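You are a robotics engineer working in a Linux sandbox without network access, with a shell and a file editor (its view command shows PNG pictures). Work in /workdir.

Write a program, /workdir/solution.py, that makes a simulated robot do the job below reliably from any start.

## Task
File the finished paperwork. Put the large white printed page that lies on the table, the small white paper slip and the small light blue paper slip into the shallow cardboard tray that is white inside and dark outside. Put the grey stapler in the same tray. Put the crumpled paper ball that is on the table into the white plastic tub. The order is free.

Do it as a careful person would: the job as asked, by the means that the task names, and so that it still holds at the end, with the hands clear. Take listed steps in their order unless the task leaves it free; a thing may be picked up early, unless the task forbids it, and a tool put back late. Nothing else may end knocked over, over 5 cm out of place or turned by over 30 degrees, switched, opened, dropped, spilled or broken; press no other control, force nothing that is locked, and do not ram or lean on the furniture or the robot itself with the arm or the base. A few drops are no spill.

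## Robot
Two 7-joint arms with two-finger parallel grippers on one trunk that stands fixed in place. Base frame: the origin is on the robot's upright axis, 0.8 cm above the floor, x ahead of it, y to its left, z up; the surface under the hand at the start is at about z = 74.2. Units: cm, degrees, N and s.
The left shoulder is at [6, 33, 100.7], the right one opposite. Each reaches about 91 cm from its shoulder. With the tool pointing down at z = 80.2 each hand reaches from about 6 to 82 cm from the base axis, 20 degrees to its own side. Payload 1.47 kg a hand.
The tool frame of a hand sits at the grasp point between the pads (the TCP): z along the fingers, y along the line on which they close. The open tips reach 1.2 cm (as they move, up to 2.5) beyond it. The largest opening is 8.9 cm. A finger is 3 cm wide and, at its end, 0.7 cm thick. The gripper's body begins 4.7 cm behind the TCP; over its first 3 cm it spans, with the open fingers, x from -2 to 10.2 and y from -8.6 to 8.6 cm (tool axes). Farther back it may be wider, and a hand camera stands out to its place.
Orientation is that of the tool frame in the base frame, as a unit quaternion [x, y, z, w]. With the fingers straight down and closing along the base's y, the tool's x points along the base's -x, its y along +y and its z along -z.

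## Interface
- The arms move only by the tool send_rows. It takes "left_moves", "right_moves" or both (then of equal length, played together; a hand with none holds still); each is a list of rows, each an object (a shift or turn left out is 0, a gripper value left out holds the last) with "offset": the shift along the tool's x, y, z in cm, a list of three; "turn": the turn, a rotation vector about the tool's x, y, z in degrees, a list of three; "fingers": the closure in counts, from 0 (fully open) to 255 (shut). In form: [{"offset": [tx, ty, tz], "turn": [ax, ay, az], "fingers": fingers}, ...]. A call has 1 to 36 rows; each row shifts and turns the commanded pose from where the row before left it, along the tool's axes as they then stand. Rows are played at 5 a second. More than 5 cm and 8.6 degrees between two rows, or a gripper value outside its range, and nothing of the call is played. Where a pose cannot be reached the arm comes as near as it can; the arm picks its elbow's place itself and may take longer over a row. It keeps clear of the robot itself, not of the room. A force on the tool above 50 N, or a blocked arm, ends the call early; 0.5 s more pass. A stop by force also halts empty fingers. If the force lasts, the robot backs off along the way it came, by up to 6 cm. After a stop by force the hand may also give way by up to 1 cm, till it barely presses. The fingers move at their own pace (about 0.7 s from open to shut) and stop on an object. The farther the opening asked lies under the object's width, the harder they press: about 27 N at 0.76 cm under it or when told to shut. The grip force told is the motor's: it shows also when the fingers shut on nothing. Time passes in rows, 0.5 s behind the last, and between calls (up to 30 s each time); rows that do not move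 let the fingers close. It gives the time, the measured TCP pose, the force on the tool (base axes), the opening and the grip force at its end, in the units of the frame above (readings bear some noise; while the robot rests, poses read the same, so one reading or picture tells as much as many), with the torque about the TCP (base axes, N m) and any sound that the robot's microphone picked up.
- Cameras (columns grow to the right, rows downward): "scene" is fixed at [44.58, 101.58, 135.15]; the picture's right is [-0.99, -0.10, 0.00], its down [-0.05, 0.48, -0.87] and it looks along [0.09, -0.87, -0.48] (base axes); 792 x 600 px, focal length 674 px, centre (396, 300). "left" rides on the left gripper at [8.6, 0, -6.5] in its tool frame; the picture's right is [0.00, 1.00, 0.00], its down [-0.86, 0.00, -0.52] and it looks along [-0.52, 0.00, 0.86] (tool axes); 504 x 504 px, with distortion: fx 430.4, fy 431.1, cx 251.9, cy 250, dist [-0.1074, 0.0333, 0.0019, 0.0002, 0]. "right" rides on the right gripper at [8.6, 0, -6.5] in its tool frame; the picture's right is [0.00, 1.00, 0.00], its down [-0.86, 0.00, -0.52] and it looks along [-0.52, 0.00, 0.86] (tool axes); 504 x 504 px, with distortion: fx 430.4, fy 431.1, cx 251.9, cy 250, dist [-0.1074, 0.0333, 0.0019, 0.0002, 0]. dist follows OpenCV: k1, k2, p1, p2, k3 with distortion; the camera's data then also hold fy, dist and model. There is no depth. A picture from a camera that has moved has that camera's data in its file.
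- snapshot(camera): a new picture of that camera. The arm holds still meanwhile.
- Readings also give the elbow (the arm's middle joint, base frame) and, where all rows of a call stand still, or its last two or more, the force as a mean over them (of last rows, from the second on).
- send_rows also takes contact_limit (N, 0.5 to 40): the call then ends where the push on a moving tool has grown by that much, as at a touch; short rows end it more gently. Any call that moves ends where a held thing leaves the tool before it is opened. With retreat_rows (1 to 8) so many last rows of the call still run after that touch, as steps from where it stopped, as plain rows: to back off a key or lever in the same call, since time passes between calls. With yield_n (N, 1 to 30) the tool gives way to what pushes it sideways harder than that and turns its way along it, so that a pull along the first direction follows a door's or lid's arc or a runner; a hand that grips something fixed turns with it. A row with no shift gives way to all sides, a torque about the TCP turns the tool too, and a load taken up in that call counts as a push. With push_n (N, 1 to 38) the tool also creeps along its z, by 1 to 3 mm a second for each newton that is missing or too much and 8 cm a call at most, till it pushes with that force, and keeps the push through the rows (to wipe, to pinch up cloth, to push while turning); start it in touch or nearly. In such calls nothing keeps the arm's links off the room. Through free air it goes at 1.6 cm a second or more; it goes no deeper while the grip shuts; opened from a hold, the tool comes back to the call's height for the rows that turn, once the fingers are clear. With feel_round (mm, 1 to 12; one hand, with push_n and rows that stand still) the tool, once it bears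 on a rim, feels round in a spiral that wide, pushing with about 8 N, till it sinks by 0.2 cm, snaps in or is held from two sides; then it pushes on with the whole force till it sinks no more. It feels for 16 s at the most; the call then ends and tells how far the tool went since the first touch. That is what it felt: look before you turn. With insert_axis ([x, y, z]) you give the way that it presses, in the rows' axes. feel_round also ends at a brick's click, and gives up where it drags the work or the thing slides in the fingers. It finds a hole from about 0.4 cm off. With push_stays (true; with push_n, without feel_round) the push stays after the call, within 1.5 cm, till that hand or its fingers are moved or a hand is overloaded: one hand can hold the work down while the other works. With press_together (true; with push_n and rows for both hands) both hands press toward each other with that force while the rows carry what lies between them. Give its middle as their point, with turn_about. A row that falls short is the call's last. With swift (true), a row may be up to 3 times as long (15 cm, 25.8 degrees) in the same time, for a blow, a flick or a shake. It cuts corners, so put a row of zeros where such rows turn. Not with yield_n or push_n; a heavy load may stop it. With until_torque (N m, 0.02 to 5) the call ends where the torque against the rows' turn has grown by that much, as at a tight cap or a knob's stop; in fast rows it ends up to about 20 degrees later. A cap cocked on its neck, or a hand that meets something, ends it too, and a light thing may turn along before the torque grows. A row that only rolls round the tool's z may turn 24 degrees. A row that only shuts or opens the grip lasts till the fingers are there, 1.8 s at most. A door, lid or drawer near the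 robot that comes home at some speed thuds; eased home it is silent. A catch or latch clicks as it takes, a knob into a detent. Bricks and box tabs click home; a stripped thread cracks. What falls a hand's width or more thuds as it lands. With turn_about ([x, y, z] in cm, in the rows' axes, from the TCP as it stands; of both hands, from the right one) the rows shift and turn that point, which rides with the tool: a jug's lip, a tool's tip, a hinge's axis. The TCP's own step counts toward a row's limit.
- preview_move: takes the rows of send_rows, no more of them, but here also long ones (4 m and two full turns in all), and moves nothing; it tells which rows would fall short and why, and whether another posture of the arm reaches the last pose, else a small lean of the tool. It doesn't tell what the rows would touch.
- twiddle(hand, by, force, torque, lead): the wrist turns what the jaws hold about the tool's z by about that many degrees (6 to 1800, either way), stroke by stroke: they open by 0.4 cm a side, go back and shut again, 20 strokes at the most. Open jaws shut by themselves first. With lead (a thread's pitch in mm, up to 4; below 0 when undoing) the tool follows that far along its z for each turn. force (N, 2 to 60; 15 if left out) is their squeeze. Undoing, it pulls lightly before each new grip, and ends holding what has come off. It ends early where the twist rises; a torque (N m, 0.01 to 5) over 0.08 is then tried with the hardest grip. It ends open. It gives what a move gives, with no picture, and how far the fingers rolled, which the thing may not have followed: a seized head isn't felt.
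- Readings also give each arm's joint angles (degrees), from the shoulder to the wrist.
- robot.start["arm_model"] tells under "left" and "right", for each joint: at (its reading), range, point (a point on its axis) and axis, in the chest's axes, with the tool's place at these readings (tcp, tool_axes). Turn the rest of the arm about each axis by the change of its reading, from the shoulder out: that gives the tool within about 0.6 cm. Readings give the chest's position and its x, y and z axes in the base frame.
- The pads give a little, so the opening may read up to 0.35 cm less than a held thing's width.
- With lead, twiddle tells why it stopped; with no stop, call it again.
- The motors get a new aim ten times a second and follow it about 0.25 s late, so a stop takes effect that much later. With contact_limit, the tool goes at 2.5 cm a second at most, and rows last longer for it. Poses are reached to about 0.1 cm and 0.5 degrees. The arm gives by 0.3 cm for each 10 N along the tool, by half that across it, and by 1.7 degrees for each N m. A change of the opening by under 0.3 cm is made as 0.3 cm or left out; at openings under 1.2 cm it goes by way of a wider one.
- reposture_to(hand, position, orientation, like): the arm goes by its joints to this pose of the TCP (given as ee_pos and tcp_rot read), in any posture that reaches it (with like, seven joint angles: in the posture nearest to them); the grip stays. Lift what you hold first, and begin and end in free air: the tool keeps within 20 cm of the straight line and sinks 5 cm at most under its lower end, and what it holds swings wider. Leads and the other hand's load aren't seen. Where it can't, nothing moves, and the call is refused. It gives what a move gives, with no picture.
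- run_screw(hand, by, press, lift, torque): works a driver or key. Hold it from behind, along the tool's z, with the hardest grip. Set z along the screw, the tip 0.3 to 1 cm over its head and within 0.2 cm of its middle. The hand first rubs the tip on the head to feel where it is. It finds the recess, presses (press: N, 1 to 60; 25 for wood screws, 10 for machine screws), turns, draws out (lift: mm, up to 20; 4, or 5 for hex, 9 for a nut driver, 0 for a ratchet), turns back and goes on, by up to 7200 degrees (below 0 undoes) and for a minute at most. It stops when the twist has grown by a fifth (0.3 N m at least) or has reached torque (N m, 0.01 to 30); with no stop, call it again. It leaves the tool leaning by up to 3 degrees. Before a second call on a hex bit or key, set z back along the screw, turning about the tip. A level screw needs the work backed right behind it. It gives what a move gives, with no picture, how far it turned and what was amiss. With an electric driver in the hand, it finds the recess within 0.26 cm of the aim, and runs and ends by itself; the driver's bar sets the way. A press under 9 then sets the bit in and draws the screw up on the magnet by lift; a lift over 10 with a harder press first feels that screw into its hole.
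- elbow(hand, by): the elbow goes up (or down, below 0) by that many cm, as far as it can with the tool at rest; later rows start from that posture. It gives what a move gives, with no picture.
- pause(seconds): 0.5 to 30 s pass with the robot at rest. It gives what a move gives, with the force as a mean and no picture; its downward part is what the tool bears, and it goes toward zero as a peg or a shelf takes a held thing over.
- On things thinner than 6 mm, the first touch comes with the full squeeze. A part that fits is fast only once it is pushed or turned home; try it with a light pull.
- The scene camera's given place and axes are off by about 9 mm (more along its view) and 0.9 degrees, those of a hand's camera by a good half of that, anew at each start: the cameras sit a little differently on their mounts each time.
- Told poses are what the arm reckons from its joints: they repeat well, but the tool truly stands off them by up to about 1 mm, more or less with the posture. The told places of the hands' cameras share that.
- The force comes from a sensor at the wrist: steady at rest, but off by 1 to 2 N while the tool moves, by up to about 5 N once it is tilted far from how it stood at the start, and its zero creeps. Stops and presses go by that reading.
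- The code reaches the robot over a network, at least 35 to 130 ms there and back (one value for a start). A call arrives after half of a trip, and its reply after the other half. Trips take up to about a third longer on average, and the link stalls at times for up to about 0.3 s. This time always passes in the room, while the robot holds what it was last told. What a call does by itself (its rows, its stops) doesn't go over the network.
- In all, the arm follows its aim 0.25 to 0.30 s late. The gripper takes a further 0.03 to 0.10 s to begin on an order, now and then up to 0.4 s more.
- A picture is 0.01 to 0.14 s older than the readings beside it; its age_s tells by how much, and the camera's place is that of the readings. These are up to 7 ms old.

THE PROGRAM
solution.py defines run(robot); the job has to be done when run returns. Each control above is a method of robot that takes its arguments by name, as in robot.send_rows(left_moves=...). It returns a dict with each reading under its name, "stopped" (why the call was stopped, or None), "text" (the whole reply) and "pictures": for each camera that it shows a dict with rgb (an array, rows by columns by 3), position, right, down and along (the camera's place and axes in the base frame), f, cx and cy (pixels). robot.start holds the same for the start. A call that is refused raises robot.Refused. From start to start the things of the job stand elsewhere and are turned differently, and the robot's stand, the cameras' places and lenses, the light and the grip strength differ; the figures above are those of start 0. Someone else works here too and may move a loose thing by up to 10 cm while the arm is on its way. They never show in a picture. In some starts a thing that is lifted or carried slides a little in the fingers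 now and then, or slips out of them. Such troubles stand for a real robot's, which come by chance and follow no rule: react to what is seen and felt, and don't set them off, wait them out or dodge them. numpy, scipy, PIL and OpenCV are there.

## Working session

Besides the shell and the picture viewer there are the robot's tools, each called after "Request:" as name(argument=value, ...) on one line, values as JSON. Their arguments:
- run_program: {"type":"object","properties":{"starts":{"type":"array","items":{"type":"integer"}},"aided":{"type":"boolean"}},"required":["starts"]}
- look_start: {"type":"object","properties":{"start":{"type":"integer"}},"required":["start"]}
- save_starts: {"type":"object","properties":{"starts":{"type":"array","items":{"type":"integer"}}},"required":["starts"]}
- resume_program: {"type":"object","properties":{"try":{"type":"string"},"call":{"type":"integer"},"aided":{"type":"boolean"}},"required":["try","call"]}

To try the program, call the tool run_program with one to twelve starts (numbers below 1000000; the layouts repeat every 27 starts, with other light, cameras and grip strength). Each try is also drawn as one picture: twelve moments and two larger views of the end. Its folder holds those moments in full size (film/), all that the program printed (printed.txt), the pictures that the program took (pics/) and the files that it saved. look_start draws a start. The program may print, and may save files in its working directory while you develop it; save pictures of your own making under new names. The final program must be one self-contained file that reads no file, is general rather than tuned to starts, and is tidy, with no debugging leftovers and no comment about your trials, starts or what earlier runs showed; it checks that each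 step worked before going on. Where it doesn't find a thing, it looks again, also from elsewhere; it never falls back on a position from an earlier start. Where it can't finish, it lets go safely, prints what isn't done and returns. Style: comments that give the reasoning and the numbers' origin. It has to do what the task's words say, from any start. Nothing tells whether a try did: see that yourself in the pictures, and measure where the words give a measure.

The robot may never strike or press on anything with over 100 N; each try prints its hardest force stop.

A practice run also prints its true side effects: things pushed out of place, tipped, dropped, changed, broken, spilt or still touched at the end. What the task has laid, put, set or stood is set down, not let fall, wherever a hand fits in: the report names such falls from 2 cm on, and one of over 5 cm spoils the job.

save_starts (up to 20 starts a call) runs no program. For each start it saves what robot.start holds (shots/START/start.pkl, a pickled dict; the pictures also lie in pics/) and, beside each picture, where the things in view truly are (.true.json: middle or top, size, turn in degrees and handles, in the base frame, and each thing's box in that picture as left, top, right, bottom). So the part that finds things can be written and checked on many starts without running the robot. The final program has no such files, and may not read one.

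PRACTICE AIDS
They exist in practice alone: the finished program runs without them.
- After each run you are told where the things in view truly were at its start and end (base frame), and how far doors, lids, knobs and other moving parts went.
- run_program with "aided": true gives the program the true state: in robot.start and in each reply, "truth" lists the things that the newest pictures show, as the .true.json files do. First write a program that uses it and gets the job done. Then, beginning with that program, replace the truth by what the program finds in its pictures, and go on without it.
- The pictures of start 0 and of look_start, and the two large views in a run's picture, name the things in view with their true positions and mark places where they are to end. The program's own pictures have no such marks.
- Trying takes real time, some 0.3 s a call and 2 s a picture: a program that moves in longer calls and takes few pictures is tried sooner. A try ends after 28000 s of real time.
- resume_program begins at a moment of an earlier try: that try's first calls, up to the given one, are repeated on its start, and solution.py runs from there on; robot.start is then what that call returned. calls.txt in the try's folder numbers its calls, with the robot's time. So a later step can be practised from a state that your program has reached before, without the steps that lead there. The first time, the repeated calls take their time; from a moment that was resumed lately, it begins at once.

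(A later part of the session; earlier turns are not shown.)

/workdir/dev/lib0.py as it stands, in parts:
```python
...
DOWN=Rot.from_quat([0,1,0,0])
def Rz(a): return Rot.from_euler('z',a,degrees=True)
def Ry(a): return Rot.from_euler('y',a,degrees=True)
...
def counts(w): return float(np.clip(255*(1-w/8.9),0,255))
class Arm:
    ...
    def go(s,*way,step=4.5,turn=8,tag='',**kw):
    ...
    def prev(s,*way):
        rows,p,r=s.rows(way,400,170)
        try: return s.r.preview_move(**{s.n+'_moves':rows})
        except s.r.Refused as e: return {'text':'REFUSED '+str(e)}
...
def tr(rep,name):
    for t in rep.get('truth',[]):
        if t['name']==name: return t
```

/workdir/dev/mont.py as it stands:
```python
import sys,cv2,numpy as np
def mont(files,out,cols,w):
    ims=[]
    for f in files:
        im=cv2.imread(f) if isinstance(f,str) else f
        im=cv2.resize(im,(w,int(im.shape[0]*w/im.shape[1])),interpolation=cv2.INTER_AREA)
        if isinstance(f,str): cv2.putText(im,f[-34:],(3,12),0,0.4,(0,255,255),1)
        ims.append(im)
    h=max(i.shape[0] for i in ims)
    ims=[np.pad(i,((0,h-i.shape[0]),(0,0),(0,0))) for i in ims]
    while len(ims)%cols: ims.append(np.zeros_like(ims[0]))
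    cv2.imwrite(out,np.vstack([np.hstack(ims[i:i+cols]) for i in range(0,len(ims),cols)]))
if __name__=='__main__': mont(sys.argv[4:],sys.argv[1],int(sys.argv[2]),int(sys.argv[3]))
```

```bash
cd /workdir; ls runs/003_start0 runs/003_start0/*/; grep -v -E '^(left_|right_|chest|clock)' runs/003_start0/printed.txt | cut -c1-400; python3 dev/mont.py dev/o.jpg 4 480 runs/003_start0/pics/*.png
```

```text
runs/003_start0:
calls.txt
film
film.png
pics
printed.txt
solution.py

runs/003_start0/film/:
00_0s.png
01_8s.png
02_8s.png
03_13s.png
04_18s.png
05_18s.png
06_25s.png
07_25s.png
08_29s.png
09_31s.png
10_31s.png
11_31s.png

runs/003_start0/pics/:
000_left.json
000_left.png
000_right.json
000_right.png
000_scene.json
000_scene.png
006_left.json
006_left.png
008_left.json
008_left.png
010_left.json
010_left.png
012_left.json
012_left.png
015_left.json
015_left.png
018_right.json
018_right.png
019_scene.json
019_scene.png
037_right.json
037_right.png
042_scene.json
042_scene.png
044_scene.json
044_scene.png
right  t 3.0 aim [ 42. -18. 100.] got [ 42.03 -18.02 100.02] ang 0.3 w 8.9 f [0.2 0.4 0.1] q [73.6, -23.6, -44.3, 127.5, -17.3, 71.0, -52.1] None [] 2.5
right joints allow a turn about the tool's z of: [240.0, -160.0]
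dict_keys(['stopped', 'text', 'clock', 'left_ee_pos', 'left_tcp_rot', 'left_wrist_force', 'left_wrist_torque', 'left_gripper_width', 'left_finger_force', 'left_joint angles', 'left_elbow', 'right_ee_pos', 'right_tcp_rot', 'right_wrist_force', 'right_wrist_torque', 'right_gripper_width', 'right_finger_force', 'right_joint angles', 'right_elbow', "right joints allow a turn about the tool's z of", 'c
{'stopped': None, 'text': 'left hand would fall short: row 1 (row 1: joint 2, 7 at its end (1 is at the shoulder); short by 1.4 cm and 12.0 degrees; another posture of the arm reaches the last pose)', 'left hand would fall short': 'row 1 (row 1: joint 2, 7 at its end (1 is at the shoulder); short by 1.4 cm and 12.0 degrees; another posture of the arm reaches the last pose)', 'truth': [{'name': 'fi
left post 7.9 [ 42.05   3.97 107.98] [13.5, -18.3, 3.3, 133.6, 67.0, 64.2, 74.9] None
right  t 8.7 aim [ 42.03 -18.02 100.02] got [ 42.03 -18.01 100.02] ang 0.1 w 8.9 f [0.3 0.3 0. ] q [73.6, -23.7, -44.3, 127.5, -17.4, 71.0, -52.2] None [] 1.0
right  t 10.0 aim [ 42.03 -18.01 100.02] got [ 42.03 -18.01 100.02] ang 0.1 w 4.45 f [ 0.2  0.4 -0.1] q [73.6, -23.7, -44.3, 127.5, -17.4, 71.0, -52.2] None [] 1.0
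right  t 11.0 aim [ 42.03 -18.01 100.02] got [ 42.03 -18.01 100.02] ang 0.1 w 2.91 f [ 0.2  0.3 -0.1] q [73.6, -23.7, -44.3, 127.5, -17.4, 71.0, -52.2] None [] 0.8
right  t 12.1 aim [ 42.03 -18.01 100.02] got [ 42.03 -18.01 100.02] ang 0.0 w 1.92 f [ 0.2  0.3 -0.1] q [73.6, -23.7, -44.3, 127.5, -17.3, 71.0, -52.2] None [] 0.8
right  t 13.2 aim [ 42.03 -18.01 100.02] got [ 42.03 -18.01 100.02] ang 0.0 w 0.0 f [ 0.1  0.3 -0.2] q [73.6, -23.7, -44.3, 127.5, -17.4, 71.0, -52.2] None [] 0.9
taken
left post 15.7 [ 35.99  25.01 111.02] [-76.4, -65.8, 41.8, 117.6, 41.8, 114.4, 143.9] None
right  t 17.5 aim [ 30. -15.  90.] got [ 30.05 -15.05  89.95] ang 0.5 w 3.01 f [ 0.2 -0.1  0. ] q [53.8, -48.9, 0.2, 178.0, -63.9, 39.5, 11.6] None [] 1.5
30 16 74 right hand would fall short: row 2 (row 2: the arm would meet the robot's body; short by 3.7 cm and 0.0 degrees; no clear posture reaches the last pose from here)
30 19 74 right hand would fall short: row 2 (row 2: the arm would meet the robot's body; short by 1.5 cm and 0.0 degrees; no clear posture reaches the last pose from here)
30 22 74 every row is in reach
30 25 74 every row is in reach
40 16 74 right hand would fall short: row 2 (row 2: the arm would meet the robot's body; short by 3.7 cm and 0.0 degrees; no clear posture reaches the last pose from here)
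40 19 74 right hand would fall short: row 2 (row 2: the arm would meet the robot's body; short by 1.7 cm and 0.0 degrees; no clear posture reaches the last pose from here)
40 22 74 right hand would fall short: row 2 (row 2: the arm would meet the robot's body; short by 1.4 cm and 0.0 degrees; no clear posture reaches the last pose from here; it does with the tool turned by [0.0, 15.0, 0.0] degrees about the base axes)
40 25 74 every row is in reach
50 16 74 right hand would fall short: row 2 (row 2: the arm would meet the robot's body; short by 3.7 cm and 0.0 degrees; no clear posture reaches the last pose from here)
50 19 74 right hand would fall short: row 2 (row 2: the arm would meet the robot's body; short by 2.6 cm and 0.0 degrees; no clear posture reaches the last pose from here)
50 22 74 right hand would fall short: row 2 (row 2: the arm would meet the robot's body; short by 2.6 cm and 0.0 degrees; no clear posture reaches the last pose from here; it does with the tool turned by [0.0, 30.0, 0.0] degrees about the base axes)
50 25 74 every row is in reach
60 16 74 right hand would fall short: row 2 (row 2: the arm would meet the robot's body; short by 3.8 cm and 0.0 degrees; no clear posture reaches the last pose from here)
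60 19 74 right hand would fall short: row 2 (row 2: the arm would meet the robot's body; short by 3.8 cm and 0.0 degrees; no clear posture reaches the last pose from here)
60 22 74 right hand would fall short: row 2 (row 2: the arm would meet the robot's body; short by 3.8 cm and 0.0 degrees; no clear posture reaches the last pose from here; it does with the tool turned by [0.0, 30.0, 0.0] degrees about the base axes)
60 25 74 right hand would fall short: row 2 (row 2: the arm would meet the robot's body; short by 1.5 cm and 0.0 degrees; no clear posture reaches the last pose from here; it does with the tool turned by [0.0, 15.0, 0.0] degrees about the base axes)
right  t 22.0 aim [ 37.8 -21.3  77.2] got [ 37.78 -21.26  77.19] ang 0.5 w 8.9 f [0.2 0.2 0.3] q [108.3, -26.3, -95.2, 152.2, -48.6, 35.9, -117.8] None [] 2.7
right  t 25.3 aim [ 37.8 -21.3  74.7] got [ 37.75 -21.3   75.48] ang 0.3 w 8.9 f [-0.1  0.1  0.5] q [115.2, -26.1, -103.5, 152.1, -52.1, 32.7, -115.3] stopped in row 14 (right hand): the force on the tool changed by as much as was asked; the commanded pose now lies on the row's line, as far along as the tool got [] 8.3
right joints allow a turn about the tool's z of: [320.0, -70.0]
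stopped in row 14 (right hand): the force on the tool changed by as much as was asked; the commanded pose now lies on the row's line, as far along as the tool got
right  t 26.9 aim [ 35.75 -21.05  75.48] got [ 35.74 -21.04  75.52] ang 0.0 w 8.9 f [ 0.2  0.3 -0.1] q [110.9, -24.6, -98.8, 155.7, -52.0, 31.3, -114.0] None [] 5.5
right joints allow a turn about the tool's z of: [320.0, -70.0]
right  t 29.3 aim [ 31.74 -20.54  75.52] got [ 31.91 -20.52  75.47] ang 0.2 w 8.93 f [ 2.  -0.5  5.9] q [101.7, -23.2, -88.2, 162.1, -53.2, 29.4, -109.9] None [] 8.7
right joints allow a turn about the tool's z of: [320.0, -80.0]
{'name': 'first printed page', 'centre': [33.6, -20.7, 74.2], 'corners': [[41.7, -39.8, 74.4], [46.9, -4.6, 74.2], [25.6, -1.5, 74.2], [20.3, -36.6, 74.5]], 'top_z': 74.5, 'own_corners': [[46.9, -4.6, 74.2], [25.6, -1.5, 74.2], [20.3, -36.6, 74.5], [41.7, -39.8, 74.4]], 'lies_open': 1.0}
right  t 30.8 aim [ 31.91 -20.52  90.47] got [ 31.8  -20.51  90.36] ang 0.1 w 8.9 f [ 0.2  0.3 -0.4] q [79.3, -50.4, -49.7, 155.0, -39.1, 68.3, -113.9] None [] 2.6
{'name': 'first printed page', 'centre': [33.6, -20.7, 74.2], 'corners': [[41.6, -39.9, 74.4], [46.9, -4.6, 74.2], [25.5, -1.5, 74.2], [20.3, -36.7, 74.5]], 'top_z': 74.5, 'own_corners': [[46.9, -4.6, 74.2], [25.5, -1.5, 74.2], [20.3, -36.7, 74.5], [41.6, -39.9, 74.4]], 'lies_open': 1.0}
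```

View /workdir/dev/o.jpg

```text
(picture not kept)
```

```bash
cd /workdir; cat > dev/e2.py <<'E'
def ext(w): return np.interp(w,[0,2,4,6,8.9],[2.5,2.5,2.35,2.05,1.2])
UP=np.array([0,0,1.])
def run(robot):
    L,R=Arm(robot,'left'),Arm(robot,'right')
    pg=tr(robot.start,'first printed page'); c=np.array(pg['own_corners']); n=c[0]-c[1]+c[3]-c[2]; n[2]=0; n/=np.linalg.norm(n); s=np.cross(UP,n)
    yaw=np.degrees(np.arctan2(n[1],n[0])); O=np.array(pg['centre'])-13.8*n
    def show(name,cams=('right','left')):
        for c in cams:
            rep=robot.snapshot(camera=c); t=tr(rep,name)
            if t: print('    ',name,t['centre'],t['own_corners'],t['top_z'],t['lies_open'])
    def drag(a,b,w):
        R.go((a+UP*14,Rz(yaw)*DOWN,counts(w)),(a+UP*(ext(w)+0.4),))
        R.go(*[(None,)]*4,push_n=4,tag='press')
        R.go((R.pos+b-a,),step=1.0,push_n=4,tag='drag')
        R.go((R.pos+UP*1.5,),(R.pos+UP*10,))
    def scoop(E,ov,th,name,w=3):
        r=Rz(yaw)*Ry(-th)*Rz(-90)*DOWN; z=r.apply([0,0,1]); yu=r.apply([0,1,0]); yu*=np.sign(yu[2])
        tcp=lambda a,h,w: E+a*n+h*UP-ext(w)*z+w/2*yu
        R.go((tcp(-ov-.7,6,w),r,counts(w)),(tcp(-ov-.7,0.5,w),),step=2)
        show(name)
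        R.go((tcp(-ov-.7,-0.2,w),),(tcp(-.6,-0.2-(ov+.1)/np.tan(np.radians(th)),w),),step=0.7)
        show(name)
        R.go((tcp(-.6,0.8,w),),step=0.7)
        show(name)
        R.go(*[(tcp(-.6,0.8,v),None,counts(v)) for v in (2.5,2,1.5,1,0,0,0)])
        show(name)
        R.go((R.pos+UP*8,),step=1.5)
        show(name)
    L.go(([32,25,100],Rz(-90)*Ry(-25)*DOWN))
    name='loose job slip'; j=np.array(tr(robot.start,name)['centre']); ov=2.7
    E=O+s*((j-O)@s-4)
    drag(j+0.5*n,E+(5.25-ov+.5)*n,3)
    show(name)
    scoop(E,ov,55,name)
    R.go((R.pos+20*n+s*5,),step=2);R.go((R.pos-UP*7,),step=2); show(name)
    R.go((None,None,counts(3)),(None,),(None,)); show(name)
    R.go((R.pos-4*n,),(R.pos-4*n+10*UP,),step=2); show(name)
    name='first printed page'; j=np.array(pg['centre']); E=O+s*12; ov=3
    drag(j+2*n,E+(10.8-ov+2)*n,8.9)
    scoop(E,ov,55,name)
    R.go((R.pos+UP*12+n*8,),step=1.5)
    show(name,('left','right','scene'))
E
cat dev/lib0.py dev/e2.py > solution.py
```

```text
(no output)
```

Request:
run_program(starts=[19], aided=true)

```text
start 19: the program ran to its end; ended at 59 s after 55 calls; force stops 0; side effects: none; picture: runs/004_start19/film.png
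truly, at the start (base frame, cm): first printed page middle [34.4, -17.3, 75.0], its own corners [[45.4, 0.4, 75.0], [23.8, 0.6, 75.0], [23.5, -34.9, 75.4], [45.0, -35.1, 75.2]], 100% lying open; cardboard tray top [67.1, -14.1, 75.3], turned -180.0 degrees; loose job slip middle [38.3, 8.8, 75.1], its own corners [[33.0, 5.2, 75.0], [43.4, 4.9, 75.0], [43.7, 12.3, 75.0], [33.2, 12.6, 75.0]], 100% lying open; loose order slip middle [64.3, 14.8, 75.1], its own corners [[60.5, 20.0, 75.0], [60.7, 9.5, 75.0], [68.1, 9.7, 75.0], [67.9, 20.2, 75.0]], 100% lying open; stapler middle [45.3, -43.2, 75.8], turned -90.0 degrees; paper ball middle [54.7, 30.8, 77.0], turned 143.0 degrees; white tub middle [33.1, 37.1, 80.0], turned 62.0 degrees
truly, at the end (base frame, cm): first printed page middle [30.8, -5.2, 75.0], its own corners [[41.6, 12.6, 75.0], [20.0, 12.6, 75.0], [20.0, -22.9, 75.4], [41.6, -23.0, 75.2]], 100% lying open; cardboard tray top [67.1, -14.1, 75.3], turned -180.0 degrees; loose job slip middle [22.6, 12.0, 75.1], its own corners [[18.3, 7.2, 75.0], [28.5, 9.6, 75.1], [26.9, 16.8, 75.0], [16.7, 14.4, 74.7]], 100% lying open; loose order slip middle [64.3, 14.8, 75.1], its own corners [[60.5, 20.0, 75.0], [60.7, 9.5, 75.0], [68.1, 9.7, 75.0], [67.9, 20.2, 75.0]], 100% lying open; stapler middle [45.3, -43.2, 75.8], turned -90.0 degrees; paper ball middle [54.7, 30.8, 77.0], turned 143.0 degrees; white tub middle [33.1, 37.1, 80.0], turned 62.0 degrees; rubber stamp middle [53.7, 50.8, 78.9], turned -100.0 degrees; slip pad middle [65.7, 40.9, 75.4], turned -85.0 degrees
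truly, parts that move: staple magazine slides from 0 (shut) to 60 (open) mm: 0 at the start, 0 to 0 on the way, 0 at the end; staple carrier turns from 0 (shut) to 10 (open) degrees: -0 at the start, -0 to -0 on the way, -0 at the end; stapler arm turns from 0 (shut) to 5 (open) degrees: -0 at the start, -0 to -0 on the way, -0 at the end
, -5.2, 75.0] [[39.6, 12.5, 75.0], [18.0, 12.7, 74.9], [17.7, -22.9, 75.3], [39.2, -23.1, 75.2]] 75.3 1.0
     first printed page [28.6, -5.2, 75.0] [[39.6, 12.5, 75.0], [18.0, 12.7, 74.9], [17.7, -22.9, 75.3], [39.2, -23.1, 75.2]] 75.3 1.0
right  t 49.1 aim [18.99 -5.16 75.25] got [15.87 -5.13 77.82] ang 0.0 w 3.04 f [-0.8 -0.6  0.2] q [52.2, 14.3, 50.6, 154.6, -72.2, 69.6, 75.6] None [] 3.2
     first printed page [28.6, -5.2, 75.0] [[39.6, 12.5, 75.0], [18.0, 12.7, 74.9], [17.7, -22.9, 75.3], [39.2, -23.1, 75.2]] 75.3 1.0
     first printed page [28.6, -5.2, 75.0] [[39.6, 12.5, 75.0], [18.0, 12.7, 74.9], [17.7, -22.9, 75.3], [39.2, -23.1, 75.2]] 75.3 1.0
right  t 51.0 aim [18.99 -5.16 78.42] got [19.05 -5.15 78.41] ang 0.0 w 3.04 f [-0.5 -0.5 -0.1] q [48.0, 10.2, 48.3, 156.5, -75.9, 65.2, 72.6] None [] 5.0
     first printed page [30.8, -5.2, 75.0] [[41.6, 12.6, 75.0], [20.0, 12.6, 75.0], [20.0, -22.9, 75.4], [41.6, -23.0, 75.2]] 75.4 1.0
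     first printed page [30.8, -5.2, 75.0] [[41.6, 12.6, 75.0], [20.0, 12.6, 75.0], [20.0, -22.9, 75.4], [41.6, -23.0, 75.2]] 75.4 1.0
right  t 53.3 aim [18.06 -5.15 77.23] got [18.08 -5.17 77.27] ang 0.1 w 0.0 f [-0.5 -0.6  0.2] q [49.9, 14.7, 48.0, 155.4, -76.9, 67.9, 75.6] None [] 6.2
     first printed page [30.8, -5.2, 75.0] [[41.6, 12.6, 75.0], [20.0, 12.6, 75.0], [20.0, -22.9, 75.4], [41.6, -23.0, 75.2]] 75.4 1.0
     first printed page [30.8, -5.2, 75.0] [[41.6, 12.6, 75.0], [20.0, 12.6, 75.0], [20.0, -22.9, 75.4], [41.6, -23.0, 75.2]] 75.4 1.0
right  t 55.4 aim [18.08 -5.17 85.27] got [18.05 -5.17 85.28] ang 0.1 w 0.0 f [-0.4 -1.   0. ] q [51.2, -15.0, 49.3, 160.4, -54.3, 55.9, 51.3] None [] 3.7
     first printed page [30.8, -5.2, 75.0] [[41.6, 12.6, 75.0], [20.0, 12.6, 75.0], [20.0, -22.9, 75.4], [41.6, -23.0, 75.2]] 75.4 1.0
     first printed page [30.8, -5.2, 75.0] [[41.6, 12.6, 75.0], [20.0, 12.6, 75.0], [20.0, -22.9, 75.4], [41.6, -23.0, 75.2]] 75.4 1.0
right  t 58.2 aim [26.05 -5.24 97.28] got [26.07 -5.11 97.24] ang 0.1 w 0.0 f [-0.7 -0.4  0. ] q [52.9, -36.3, 27.9, 159.2, -49.3, 52.4, 19.3] None [] 2.8
     first printed page [30.8, -5.2, 75.0] [[41.6, 12.6, 75.0], [20.0, 12.6, 75.0], [20.0, -22.9, 75.4], [41.6, -23.0, 75.2]] 75.4 1.0
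     first printed page [30.8, -5.2, 75.0] [[41.6, 12.6, 75.0], [20.0, 12.6, 75.0], [20.0, -22.9, 75.4], [41.6, -23.0, 75.2]] 75.4 1.0
     first printed page [30.8, -5.2, 75.0] [[41.6, 12.6, 75.0], [20.0, 12.6, 75.0], [20.0, -22.9, 75.4], [41.6, -23.0, 75.2]] 75.4 1.0
```

```bash
cd /workdir; uniq runs/004_start19/printed.txt | cut -c1-260 | head -40; python3 dev/mont.py dev/o.jpg 4 400 $(ls runs/004_start19/pics/*.png | tail -n +4 | head -12)
```

```text
left  t 2.8 aim [ 32.  25. 100.] got [ 33.23  24.26 101.59] ang 12.5 w 8.88 f [-0.2 -0.4  0.2] q [118.0, -115.8, -34.9, 141.3, -58.6, 121.3, -175.6] None [] 2.6
right  t 5.7 aim [38.8   8.8  77.92] got [38.83  8.8  77.9 ] ang 0.4 w 3.0 f [-0.3  0.   0.5] q [63.1, 27.8, -11.8, 113.6, 8.8, 39.7, -133.7] None [] 2.9
right press t 7.2 aim [38.83  8.8  77.9 ] got [38.87  8.9  77.6 ] ang 0.3 w 3.0 f [-1.3 -1.5  5.3] q [63.0, 28.2, -11.6, 113.6, 8.9, 39.1, -133.7] None [] 3.7
right drag t 11.0 aim [23.93  5.04 77.5 ] got [24.    5.07 77.6 ] ang 0.2 w 3.0 f [1.  0.  5.3] q [72.8, 11.7, -7.8, 139.2, 3.3, 29.3, -117.2] None [] 11.5
right  t 12.3 aim [24.    5.07 87.6 ] got [23.86  4.88 87.3 ] ang 0.0 w 3.0 f [-0.1 -0.2  0. ] q [71.9, -2.0, -7.2, 136.0, -0.3, 45.9, -114.5] None [] 2.8
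     loose job slip [23.5, 5.0, 75.1] [[18.1, 1.4, 74.9], [28.6, 1.1, 75.0], [28.9, 8.5, 75.0], [18.4, 8.8, 74.9]] 75.2 1.0
right  t 16.4 aim [16.28  5.   78.12] got [16.26  5.04 78.15] ang 0.3 w 3.0 f [-0.5 -0.4  0. ] q [75.1, 22.3, 25.7, 136.5, -71.8, 70.0, 67.1] None [] 3.4
     loose job slip [23.5, 5.0, 75.1] [[18.1, 1.4, 74.9], [28.6, 1.1, 75.0], [28.9, 8.5, 75.0], [18.4, 8.8, 74.9]] 75.2 1.0
right  t 17.8 aim [19.08  4.98 75.46] got [16.24  4.99 77.76] ang 0.2 w 3.0 f [-0.2 -0.5  0.2] q [75.1, 23.0, 25.5, 136.4, -72.2, 69.9, 67.5] None [] 1.6
     loose job slip [23.5, 5.0, 75.1] [[18.1, 1.4, 74.9], [28.6, 1.1, 75.0], [28.9, 8.5, 75.0], [18.4, 8.8, 74.9]] 75.2 1.0
right  t 19.7 aim [19.08  4.98 78.42] got [19.13  4.94 78.41] ang 0.2 w 3.0 f [-0.4 -0.6 -0.1] q [72.2, 20.8, 23.8, 137.8, -74.8, 67.4, 65.6] None [] 3.1
     loose job slip [24.3, 5.0, 75.1] [[19.0, 1.3, 75.0], [29.5, 1.3, 75.0], [29.5, 8.7, 75.0], [19.0, 8.7, 75.0]] 75.1 1.0
right  t 22.0 aim [18.16  4.99 77.23] got [18.13  5.03 77.21] ang 0.0 w 0.0 f [-0.5 -0.8  0. ] q [73.4, 23.4, 24.1, 136.7, -74.9, 68.3, 67.6] None [] 3.9
     loose job slip [24.3, 5.0, 75.1] [[19.0, 1.3, 75.0], [29.5, 1.3, 75.0], [29.5, 8.7, 75.0], [19.0, 8.7, 75.0]] 75.1 1.0
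right  t 24.1 aim [18.13  5.03 85.21] got [18.19  4.98 85.19] ang 0.0 w 0.0 f [-0.4 -0.5  0. ] q [71.1, 8.5, 27.1, 139.6, -65.7, 68.4, 55.2] None [] 2.4
     loose job slip [24.3, 5.0, 75.1] [[19.0, 1.3, 75.0], [29.5, 1.3, 75.0], [29.5, 8.7, 75.0], [19.0, 8.7, 75.0]] 75.1 1.0
right  t 27.2 aim [38.24  9.79 85.19] got [38.2   9.88 85.09] ang 0.1 w 0.0 f [-0.6 -0.5  0.1] q [55.6, 18.9, 13.7, 125.7, -85.4, 54.2, 45.0] None [] 2.9
right  t 28.6 aim [38.2   9.88 78.09] got [38.21  9.88 78.18] ang 0.1 w 0.0 f [-0.4 -0.8 -0.1] q [56.8, 29.2, 12.4, 123.2, -92.7, 54.9, 54.6] None [] 1.8
     loose job slip [24.3, 5.0, 75.1] [[19.0, 1.3, 75.0], [29.5, 1.3, 75.0], [29.5, 8.7, 75.0], [19.0, 8.7, 75.0]] 75.1 1.0
right  t 30.4 aim [38.21  9.88 78.18] got [38.21  9.85 78.22] ang 0.0 w 2.96 f [ 0.5 -0.5  2.1] q [56.8, 29.1, 12.4, 123.3, -92.7, 54.9, 54.6] None [] 1.2
     loose job slip [24.3, 5.0, 75.1] [[19.0, 1.3, 75.0], [29.5, 1.3, 75.0], [29.5, 8.7, 75.0], [19.0, 8.7, 75.0]] 75.1 1.0
right  t 33.0 aim [34.21  9.89 88.22] got [34.28  9.92 88.17] ang 0.0 w 3.0 f [-0.6 -0.4  0.1] q [57.3, 12.9, 17.4, 128.5, -79.0, 57.5, 42.2] None [] 2.4
     loose job slip [24.3, 5.0, 75.1] [[19.0, 1.3, 75.0], [29.5, 1.3, 75.0], [29.5, 8.7, 75.0], [19.0, 8.7, 75.0]] 75.1 1.0
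right  t 37.3 aim [ 36.4  -17.32  76.6 ] got [ 36.27 -17.35  76.56] ang 0.3 w 8.84 f [-0.7 -0.9  0.3] q [81.4, 2.9, -52.9, 155.5, 6.3, 23.0, -156.7] None [] 3.7
right press t 38.8 aim [ 36.27 -17.35  76.56] got [ 36.43 -17.23  76.32] ang 0.2 w 8.92 f [-2.5 -0.2  7.2] q [81.0, 4.1, -52.0, 155.2, 8.6, 22.5, -158.4] None [] 3.8
right drag t 42.3 aim [30.54 -5.17 76.32] got [30.54 -5.21 76.31] ang 0.2 w 8.88 f [ 0.4 -1.2  3.2] q [89.5, 8.6, -38.9, 149.4, 13.1, 24.4, -140.4] None [] 13.7
right  t 43.6 aim [30.54 -5.21 86.31] got [30.46 -5.26 86.29] ang 0.4 w 8.84 f [-0.5 -0.4  0.6] q [88.4, -12.9, -40.0, 146.3, -11.7, 44.0, -121.9] None [] 4.1
right  t 47.4 aim [15.89 -5.13 78.12] got [15.78 -5.09 79.52] ang 0.3 w 3.04 f [-0.5 -0.6  0.2] q [50.9, 8.3, 52.7, 155.7, -67.9, 67.0, 71.3] None [] 6.9
     first printed page [28.6, -5.2, 75.0] [[39.6, 12.5, 75.0], [18.0, 12.7, 74.9], [17.7, -22.9, 75.3], [39.2, -23.1, 75.2]] 75.3 1.0
right  t 49.1 aim [18.99 -5.16 75.25] got [15.87 -5.13 77.82] ang 0.0 w 3.04 f [-0.8 -0.6  0.2] q [52.2, 14.3, 50.6, 154.6, -72.2, 69.6, 75.6] None [] 3.2
     first printed page [28.6, -5.2, 75.0] [[39.6, 12.5, 75.0], [18.0, 12.7, 74.9], [17.7, -22.9, 75.3], [39.2, -23.1, 75.2]] 75.3 1.0
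right  t 51.0 aim [18.99 -5.16 78.42] got [19.05 -5.15 78.41] ang 0.0 w 3.04 f [-0.5 -0.5 -0.1] q [48.0, 10.2, 48.3, 156.5, -75.9, 65.2, 72.6] None [] 5.0
     first printed page [30.8, -5.2, 75.0] [[41.6, 12.6, 75.0], [20.0, 12.6, 75.0], [20.0, -22.9, 75.4], [41.6, -23.0, 75.2]] 75.4 1.0
right  t 53.3 aim [18.06 -5.15 77.23] got [18.08 -5.17 77.27] ang 0.1 w 0.0 f [-0.5 -0.6  0.2] q [49.9, 14.7, 48.0, 155.4, -76.9, 67.9, 75.6] None [] 6.2
     first printed page [30.8, -5.2, 75.0] [[41.6, 12.6, 75.0], [20.0, 12.6, 75.0], [20.0, -22.9, 75.4], [41.6, -23.0, 75.2]] 75.4 1.0
right  t 55.4 aim [18.08 -5.17 85.27] got [18.05 -5.17 85.28] ang 0.1 w 0.0 f [-0.4 -1.   0. ] q [51.2, -15.0, 49.3, 160.4, -54.3, 55.9, 51.3] None [] 3.7
     first printed page [30.8, -5.2, 75.0] [[41.6, 12.6, 75.0], [20.0, 12.6, 75.0], [20.0, -22.9, 75.4], [41.6, -23.0, 75.2]] 75.4 1.0
right  t 58.2 aim [26.05 -5.24 97.28] got [26.07 -5.11 97.24] ang 0.1 w 0.0 f [-0.7 -0.4  0. ] q [52.9, -36.3, 27.9, 159.2, -49.3, 52.4, 19.3] None [] 2.8
     first printed page [30.8, -5.2, 75.0] [[41.6, 12.6, 75.0], [20.0, 12.6, 75.0], [20.0, -22.9, 75.4], [41.6, -23.0, 75.2]] 75.4 1.0
```

View /workdir/dev/o.jpg

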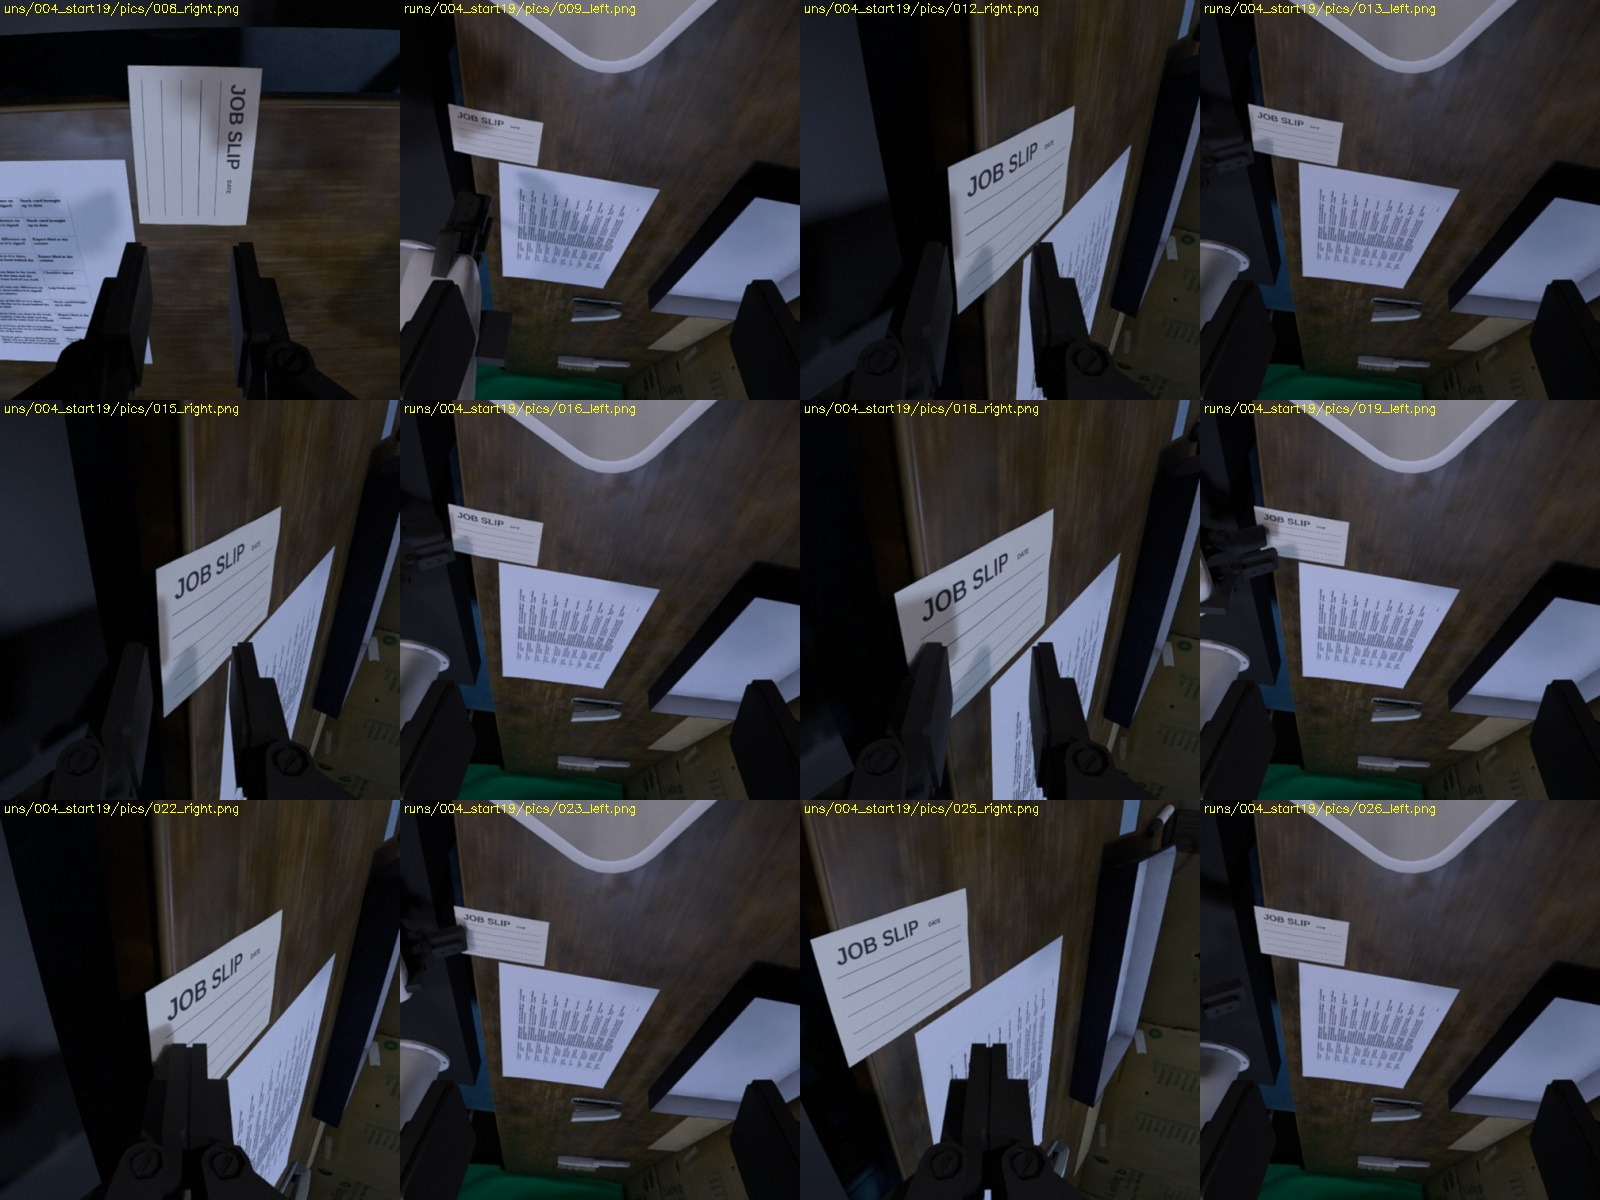

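```bash
cd /workdir; cat > dev/e3.py <<'E'
def ext(w): return np.interp(w,[0,2,4,6,8.9],[2.5,2.5,2.35,2.05,1.2])
UP=np.array([0,0,1.])
def run(robot):
    L,R=Arm(robot,'left'),Arm(robot,'right')
    pg=tr(robot.start,'first printed page'); c=np.array(pg['own_corners']); n=c[0]-c[1]+c[3]-c[2]; n[2]=0; n/=np.linalg.norm(n); s=np.cross(UP,n)
    yaw=np.degrees(np.arctan2(n[1],n[0])); O=np.array(pg['centre'])-13.8*n
    def show(name,cams=('right','scene')):
        for c in cams:
            rep=robot.snapshot(camera=c); t=tr(rep,name)
            if t: print('    ',name,t['centre'],t['own_corners'],t['top_z'],t['lies_open'])
    def drag(a,bs,w):
        R.go((a+UP*14,Rz(yaw)*DOWN,counts(w)),(a+UP*(ext(w)+0.4),))
        R.go(*[(None,)]*4,push_n=4,tag='press')
        p=R.pos.copy()
        R.go(*[(p+b-a,) for b in bs],step=1.5,push_n=4,tag='drag')
        R.go((R.pos+UP*1.5,),(R.pos+UP*10,))
    def scoop(E,ov,th,name,w=3):
        r=Rz(yaw)*Ry(-th)*Rz(-90)*DOWN; z=r.apply([0,0,1]); yu=r.apply([0,1,0]); yu*=np.sign(yu[2])
        tcp=lambda a,h,w: E+a*n+h*UP-ext(w)*z+w/2*yu
        for sd in (-90,90):
            for t2 in (55,70,85):
                for dy in (6,0,-6):
                    print(sd,t2,dy,R.prev((tcp(-ov-.7,6,w)+dy*s,Rz(yaw)*Ry(-t2)*Rz(sd)*DOWN),(tcp(-ov-.7,-1,w)+dy*s,))['text'])
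        R.go((tcp(-ov-.7,6,w),r,counts(w)),(tcp(-ov-.7,0.5,w),),step=2)
        show(name)
        R.go((tcp(-ov-.7,-0.5,w),),(tcp(-.6,-0.5-(ov+.1)/np.tan(np.radians(th)),w),),step=0.7)
        show(name)
        R.go((tcp(-.6,0.8,w),),step=0.7)
        show(name)
        R.go(*[(tcp(-.6,0.8,v),None,counts(v)) for v in (2.5,2,1.5,1,0,0,0)])
        show(name)
        R.go((R.pos+UP*8,),step=1.5)
        show(name)
    R.go(([25,-62,115],Rz(-30)*Ry(31)*DOWN)); robot.snapshot(camera='right')
    R.go(([15,-75,115],Rz(-45)*Ry(31)*DOWN)); robot.snapshot(camera='right')
    R.go(([40,-45,105],DOWN))
    name='first printed page'; j=np.array(pg['centre']); E=O+s*(-62-O[1]); ov=4
    drag(j+6*n,[O+(10.8-ov+6)*n,E+(10.8-ov+6)*n],8.9)
    show(name)
    scoop(E,ov,70,name)
    R.go((R.pos+UP*12+n*4,),step=1.5)
    show(name)
E
cat dev/lib0.py dev/e3.py > solution.py
```

```text
(no output)
```

Request:
run_program(starts=[23], aided=true)

```text
start 23: the program ran to its end; ended at 34 s after 47 calls; force stops 0; side effects: sheet is still touched; picture: runs/005_start23/film.png
truly, at the start (base frame, cm): first printed page middle [35.1, -38.2, 75.9], its own corners [[47.3, -21.4, 75.9], [25.8, -19.6, 75.9], [22.9, -55.0, 76.3], [44.4, -56.8, 76.1]], 100% lying open; cardboard tray top [68.0, -37.5, 76.2], turned 176.0 degrees; loose job slip middle [40.9, -12.5, 76.0], its own corners [[35.3, -15.7, 75.9], [45.7, -16.8, 75.9], [46.5, -9.4, 75.9], [36.1, -8.3, 75.9]], 100% lying open; loose order slip middle [67.3, -8.4, 76.0], its own corners [[63.8, -3.0, 75.9], [63.3, -13.4, 75.9], [70.7, -13.8, 75.9], [71.2, -3.3, 75.9]], 100% lying open; stapler middle [44.0, -64.9, 76.7], turned -94.0 degrees; paper ball middle [68.4, 0.2, 77.9], turned 86.0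 degrees; white tub middle [48.2, 8.5, 80.9], turned 34.0 degrees
truly, at the end (base frame, cm): first printed page middle [26.8, -62.2, 88.6], its own corners [[34.2, -52.9, 77.5], [15.2, -50.9, 87.6], [12.7, -72.0, 87.4], [30.9, -72.1, 75.9]], 51% lying open; cardboard tray top [68.0, -37.5, 76.2], turned 176.0 degrees; loose job slip middle [40.9, -12.5, 76.0], its own corners [[35.3, -15.7, 75.9], [45.7, -16.8, 75.9], [46.5, -9.4, 75.9], [36.1, -8.3, 75.9]], 100% lying open; loose order slip middle [67.3, -8.4, 76.0], its own corners [[63.8, -3.0, 75.9], [63.3, -13.4, 75.9], [70.7, -13.8, 75.9], [71.2, -3.3, 75.9]], 100% lying open; stapler middle [44.0, -64.9, 76.7], turned -94.0 degrees; paper ball middle [68.4, 0.2, 77.9], turned 86.0 degrees; white tub middle [48.2, 8.5, 80.9], turned 34.0 degrees; staple magazine middle [42.3, -64.8, 78.3], slid to 0.0 (shut 0.0, open 6.0); stapler arm middle [43.9, -64.9, 79.9], turned to -0.0 degrees (shut 0.0, open 5.0); staple carrier middle [44.0, -64.9, 78.7], turned to -0.0 degrees (shut 0.0, open 10.0)
truly, parts that move: stapler arm turns from 0 (shut) to 5 (open) degrees: -0 at the start, -0 to -0 on the way, -0 at the end; staple carrier turns from 0 (shut) to 10 (open) degrees: -0 at the start, -0 to -0 on the way, -0 at the end; staple magazine slides from 0 (shut) to 60 (open) mm: 0 at the start, 0 to 0 on the way, 0 at the end
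4.7
     first printed page [26.1, -62.6, 75.9] [[38.3, -45.8, 75.9], [16.8, -44.0, 75.8], [13.8, -79.4, 76.1], [35.3, -81.3, 76.1]] 76.1 1.0
     first printed page [26.1, -62.6, 75.9] [[38.3, -45.8, 75.9], [16.8, -44.0, 75.8], [13.8, -79.4, 76.1], [35.3, -81.3, 76.1]] 76.1 1.0
right  t 25.9 aim [ 16.91 -61.72  76.15] got [ 16.78 -61.68  76.27] ang 0.1 w 3.0 f [-0.2  0.   0. ] q [-37.3, -106.4, -127.1, 151.1, -62.9, 56.9, -168.4] None [] 8.0
     first printed page [26.1, -62.6, 75.9] [[38.3, -45.8, 75.9], [16.8, -44.0, 75.8], [13.8, -79.4, 76.1], [35.3, -81.3, 76.1]] 76.1 1.0
     first printed page [26.1, -62.6, 75.9] [[38.3, -45.8, 75.9], [16.8, -44.0, 75.8], [13.8, -79.4, 76.1], [35.3, -81.3, 76.1]] 76.1 1.0
right  t 27.4 aim [ 16.91 -61.72  78.94] got [ 16.92 -61.66  78.87] ang 0.1 w 3.0 f [ 0.  -0.2  0.2] q [-37.7, -105.7, -123.6, 153.7, -61.0, 57.2, -165.7] None [] 3.9
     first printed page [26.1, -62.6, 76.2] [[38.4, -45.8, 75.9], [17.0, -43.9, 77.1], [13.9, -79.4, 77.5], [35.3, -81.3, 76.1]] 77.9 1.0
     first printed page [26.1, -62.6, 76.2] [[38.4, -45.8, 75.9], [17.0, -43.9, 77.1], [13.9, -79.4, 77.5], [35.3, -81.3, 76.1]] 77.9 1.0
right  t 29.4 aim [ 16.33 -61.67  77.56] got [ 16.31 -61.75  77.57] ang 0.0 w 0.17 f [-0.5  0.3 -0.1] q [-37.6, -105.7, -124.7, 152.0, -60.9, 57.6, -167.8] None [] 10.3
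     first printed page [26.0, -62.7, 76.2] [[38.3, -45.8, 75.9], [16.8, -44.0, 77.1], [13.9, -79.5, 77.6], [35.3, -81.3, 76.1]] 77.9 1.0
     first printed page [26.0, -62.7, 76.2] [[38.3, -45.8, 75.9], [16.8, -44.0, 77.1], [13.9, -79.5, 77.6], [35.3, -81.3, 76.1]] 77.9 1.0
right  t 31.3 aim [ 16.31 -61.75  85.57] got [ 16.35 -61.63  85.54] ang 0.0 w 0.17 f [-0.2  0.3 -0.2] q [-37.9, -102.9, -111.4, 158.3, -51.4, 57.8, -161.0] None [] 9.2
     first printed page [24.8, -62.4, 80.6] [[36.0, -45.5, 75.9], [16.9, -44.0, 85.8], [14.0, -79.3, 86.0], [33.0, -81.0, 76.0]] 86.4 0.9
     first printed page [24.8, -62.4, 80.6] [[36.0, -45.5, 75.9], [16.9, -44.0, 85.8], [14.0, -79.3, 85.9], [32.9, -81.0, 76.0]] 86.4 0.9
right  t 33.8 aim [ 20.34 -61.96  97.54] got [ 20.34 -61.97  97.56] ang 0.0 w 0.17 f [-0.4  0.6 -0.3] q [-27.1, -102.3, -87.7, 162.3, -40.1, 51.4, -144.2] None [] 9.4
     first printed page [26.8, -62.2, 88.6] [[33.9, -53.1, 77.3], [15.1, -50.8, 87.8], [12.6, -71.8, 87.4], [30.9, -72.1, 75.9]] 98.0 0.51
     first printed page [26.8, -62.2, 88.6] [[34.1, -52.9, 77.5], [15.2, -50.9, 87.6], [12.6, -71.9, 87.4], [30.9, -72.1, 75.9]] 98.0 0.51
```

```bash
cd /workdir; uniq runs/005_start23/printed.txt | cut -c1-260 | head -32; python3 dev/mont.py dev/o.jpg 4 480 $(ls runs/005_start23/pics/*.png | tail -n +4 | sed -n '1,4p;7,8p;11,16p')
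```

```text
right  t 3.1 aim [ 25. -62. 115.] got [ 25.1  -61.96 115.03] ang 0.4 w 8.88 f [ 0.3 -0.2 -0.1] q [71.2, -54.0, -63.9, 78.1, -40.0, 146.6, -152.5] None [] 2.6
right  t 4.7 aim [ 15. -75. 115.] got [ 14.91 -75.07 114.97] ang 0.5 w 8.88 f [ 0.  -0.3 -0.5] q [72.2, -54.3, -73.3, 53.0, -64.1, 153.9, -175.1] None [] 1.2
right  t 7.9 aim [ 40. -45. 105.] got [ 39.92 -44.91 105.03] ang 0.4 w 8.88 f [ 0.  -0.1  0.2] q [77.3, -70.7, -51.3, 120.5, -51.7, 109.7, -148.5] None [] 2.7
right  t 9.9 aim [ 41.08 -38.7   77.5 ] got [ 40.96 -38.73  77.56] ang 0.5 w 8.88 f [0.3 0.  0.1] q [79.6, -79.5, -89.0, 145.2, -83.0, 82.4, -130.8] None [] 2.5
right press t 11.2 aim [ 40.96 -38.73  77.56] got [ 40.99 -38.74  77.17] ang 0.4 w 8.93 f [-0.7 -1.   5. ] q [79.5, -79.6, -89.7, 145.2, -83.7, 81.8, -131.0] None [] 5.4
right drag t 16.2 aim [ 31.93 -63.02  77.17] got [ 31.98 -63.13  77.18] ang 0.0 w 8.88 f [0.7 0.7 2.8] q [46.8, -76.1, -91.9, 136.8, -81.7, 78.7, -172.7] None [] 21.5
right  t 17.5 aim [ 31.98 -63.13  87.18] got [ 31.93 -63.03  87.03] ang 0.2 w 8.88 f [ 0.2  0.  -0.4] q [44.7, -72.3, -76.8, 134.1, -68.3, 87.0, -175.0] None [] 2.7
     first printed page [26.1, -62.6, 75.9] [[38.3, -45.8, 75.9], [16.8, -44.0, 75.8], [13.8, -79.4, 76.1], [35.3, -81.3, 76.1]] 76.1 1.0
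-90 55 6 every row is in reach
-90 55 0 every row is in reach
-90 55 -6 every row is in reach
-90 70 6 every row is in reach
-90 70 0 every row is in reach
-90 70 -6 every row is in reach
-90 85 6 right hand would fall short: row 1, 2 (row 1: the arm would meet the robot's body; short by 2.2 cm and 12.0 degrees; another posture of the arm reaches the last pose)
-90 85 0 right hand would fall short: row 2 (row 2: the arm would meet the robot's body; short by 6.6 cm and 0.0 degrees; another posture of the arm reaches the last pose)
-90 85 -6 right hand would fall short: row 2 (row 2: the arm would meet the robot's body; short by 5.2 cm and 0.0 degrees; another posture of the arm reaches the last pose)
90 55 6 right hand would fall short: row 1, 2 (row 1: joint 2, 7 at its end (1 is at the shoulder); short by 18.8 cm and 95.0 degrees; another posture of the arm reaches the last pose)
90 55 0 right hand would fall short: row 1, 2 (row 1: joint 7 at its end (1 is at the shoulder); short by 18.2 cm and 96.0 degrees; another posture of the arm reaches the last pose)
90 55 -6 right hand would fall short: row 1, 2 (row 1: joint 7 at its end (1 is at the shoulder); short by 19.1 cm and 97.0 degrees; another posture of the arm reaches the last pose)
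90 70 6 right hand would fall short: row 1, 2 (row 1: joint 2, 7 at its end (1 is at the shoulder); short by 18.8 cm and 101.0 degrees; another posture of the arm reaches the last pose)
90 70 0 right hand would fall short: row 1, 2 (row 1: joint 7 at its end (1 is at the shoulder); short by 18.2 cm and 102.0 degrees; another posture of the arm reaches the last pose)
90 70 -6 right hand would fall short: row 1, 2 (row 1: joint 7 at its end (1 is at the shoulder); short by 19.0 cm and 103.0 degrees; another posture of the arm reaches the last pose)
90 85 6 right hand would fall short: row 1, 2 (row 1: joint 7 at its end (1 is at the shoulder); short by 18.8 cm and 108.0 degrees; another posture of the arm reaches the last pose)
90 85 0 right hand would fall short: row 1, 2 (row 1: joint 2, 7 at its end (1 is at the shoulder); short by 18.1 cm and 109.0 degrees; another posture of the arm reaches the last pose)
90 85 -6 right hand would fall short: row 1, 2 (row 1: joint 7 at its end (1 is at the shoulder); short by 19.0 cm and 110.0 degrees; another posture of the arm reaches the last pose)
right  t 22.6 aim [ 12.82 -61.37  78.64] got [ 12.92 -61.4   78.59] ang 0.2 w 3.0 f [-0.2  0.5  0.2] q [-41.4, -104.7, -120.3, 150.7, -55.2, 63.3, -170.4] None [] 4.7
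     first printed page [26.1, -62.6, 75.9] [[38.3, -45.8, 75.9], [16.8, -44.0, 75.8], [13.8, -79.4, 76.1], [35.3, -81.3, 76.1]] 76.1 1.0
right  t 25.9 aim [ 16.91 -61.72  76.15] got [ 16.78 -61.68  76.27] ang 0.1 w 3.0 f [-0.2  0.   0. ] q [-37.3, -106.4, -127.1, 151.1, -62.9, 56.9, -168.4] None [] 8.0
     first printed page [26.1, -62.6, 75.9] [[38.3, -45.8, 75.9], [16.8, -44.0, 75.8], [13.8, -79.4, 76.1], [35.3, -81.3, 76.1]] 76.1 1.0
right  t 27.4 aim [ 16.91 -61.72  78.94] got [ 16.92 -61.66  78.87] ang 0.1 w 3.0 f [ 0.  -0.2  0.2] q [-37.7, -105.7, -123.6, 153.7, -61.0, 57.2, -165.7] None [] 3.9
     first printed page [26.1, -62.6, 76.2] [[38.4, -45.8, 75.9], [17.0, -43.9, 77.1], [13.9, -79.4, 77.5], [35.3, -81.3, 76.1]] 77.9 1.0
```

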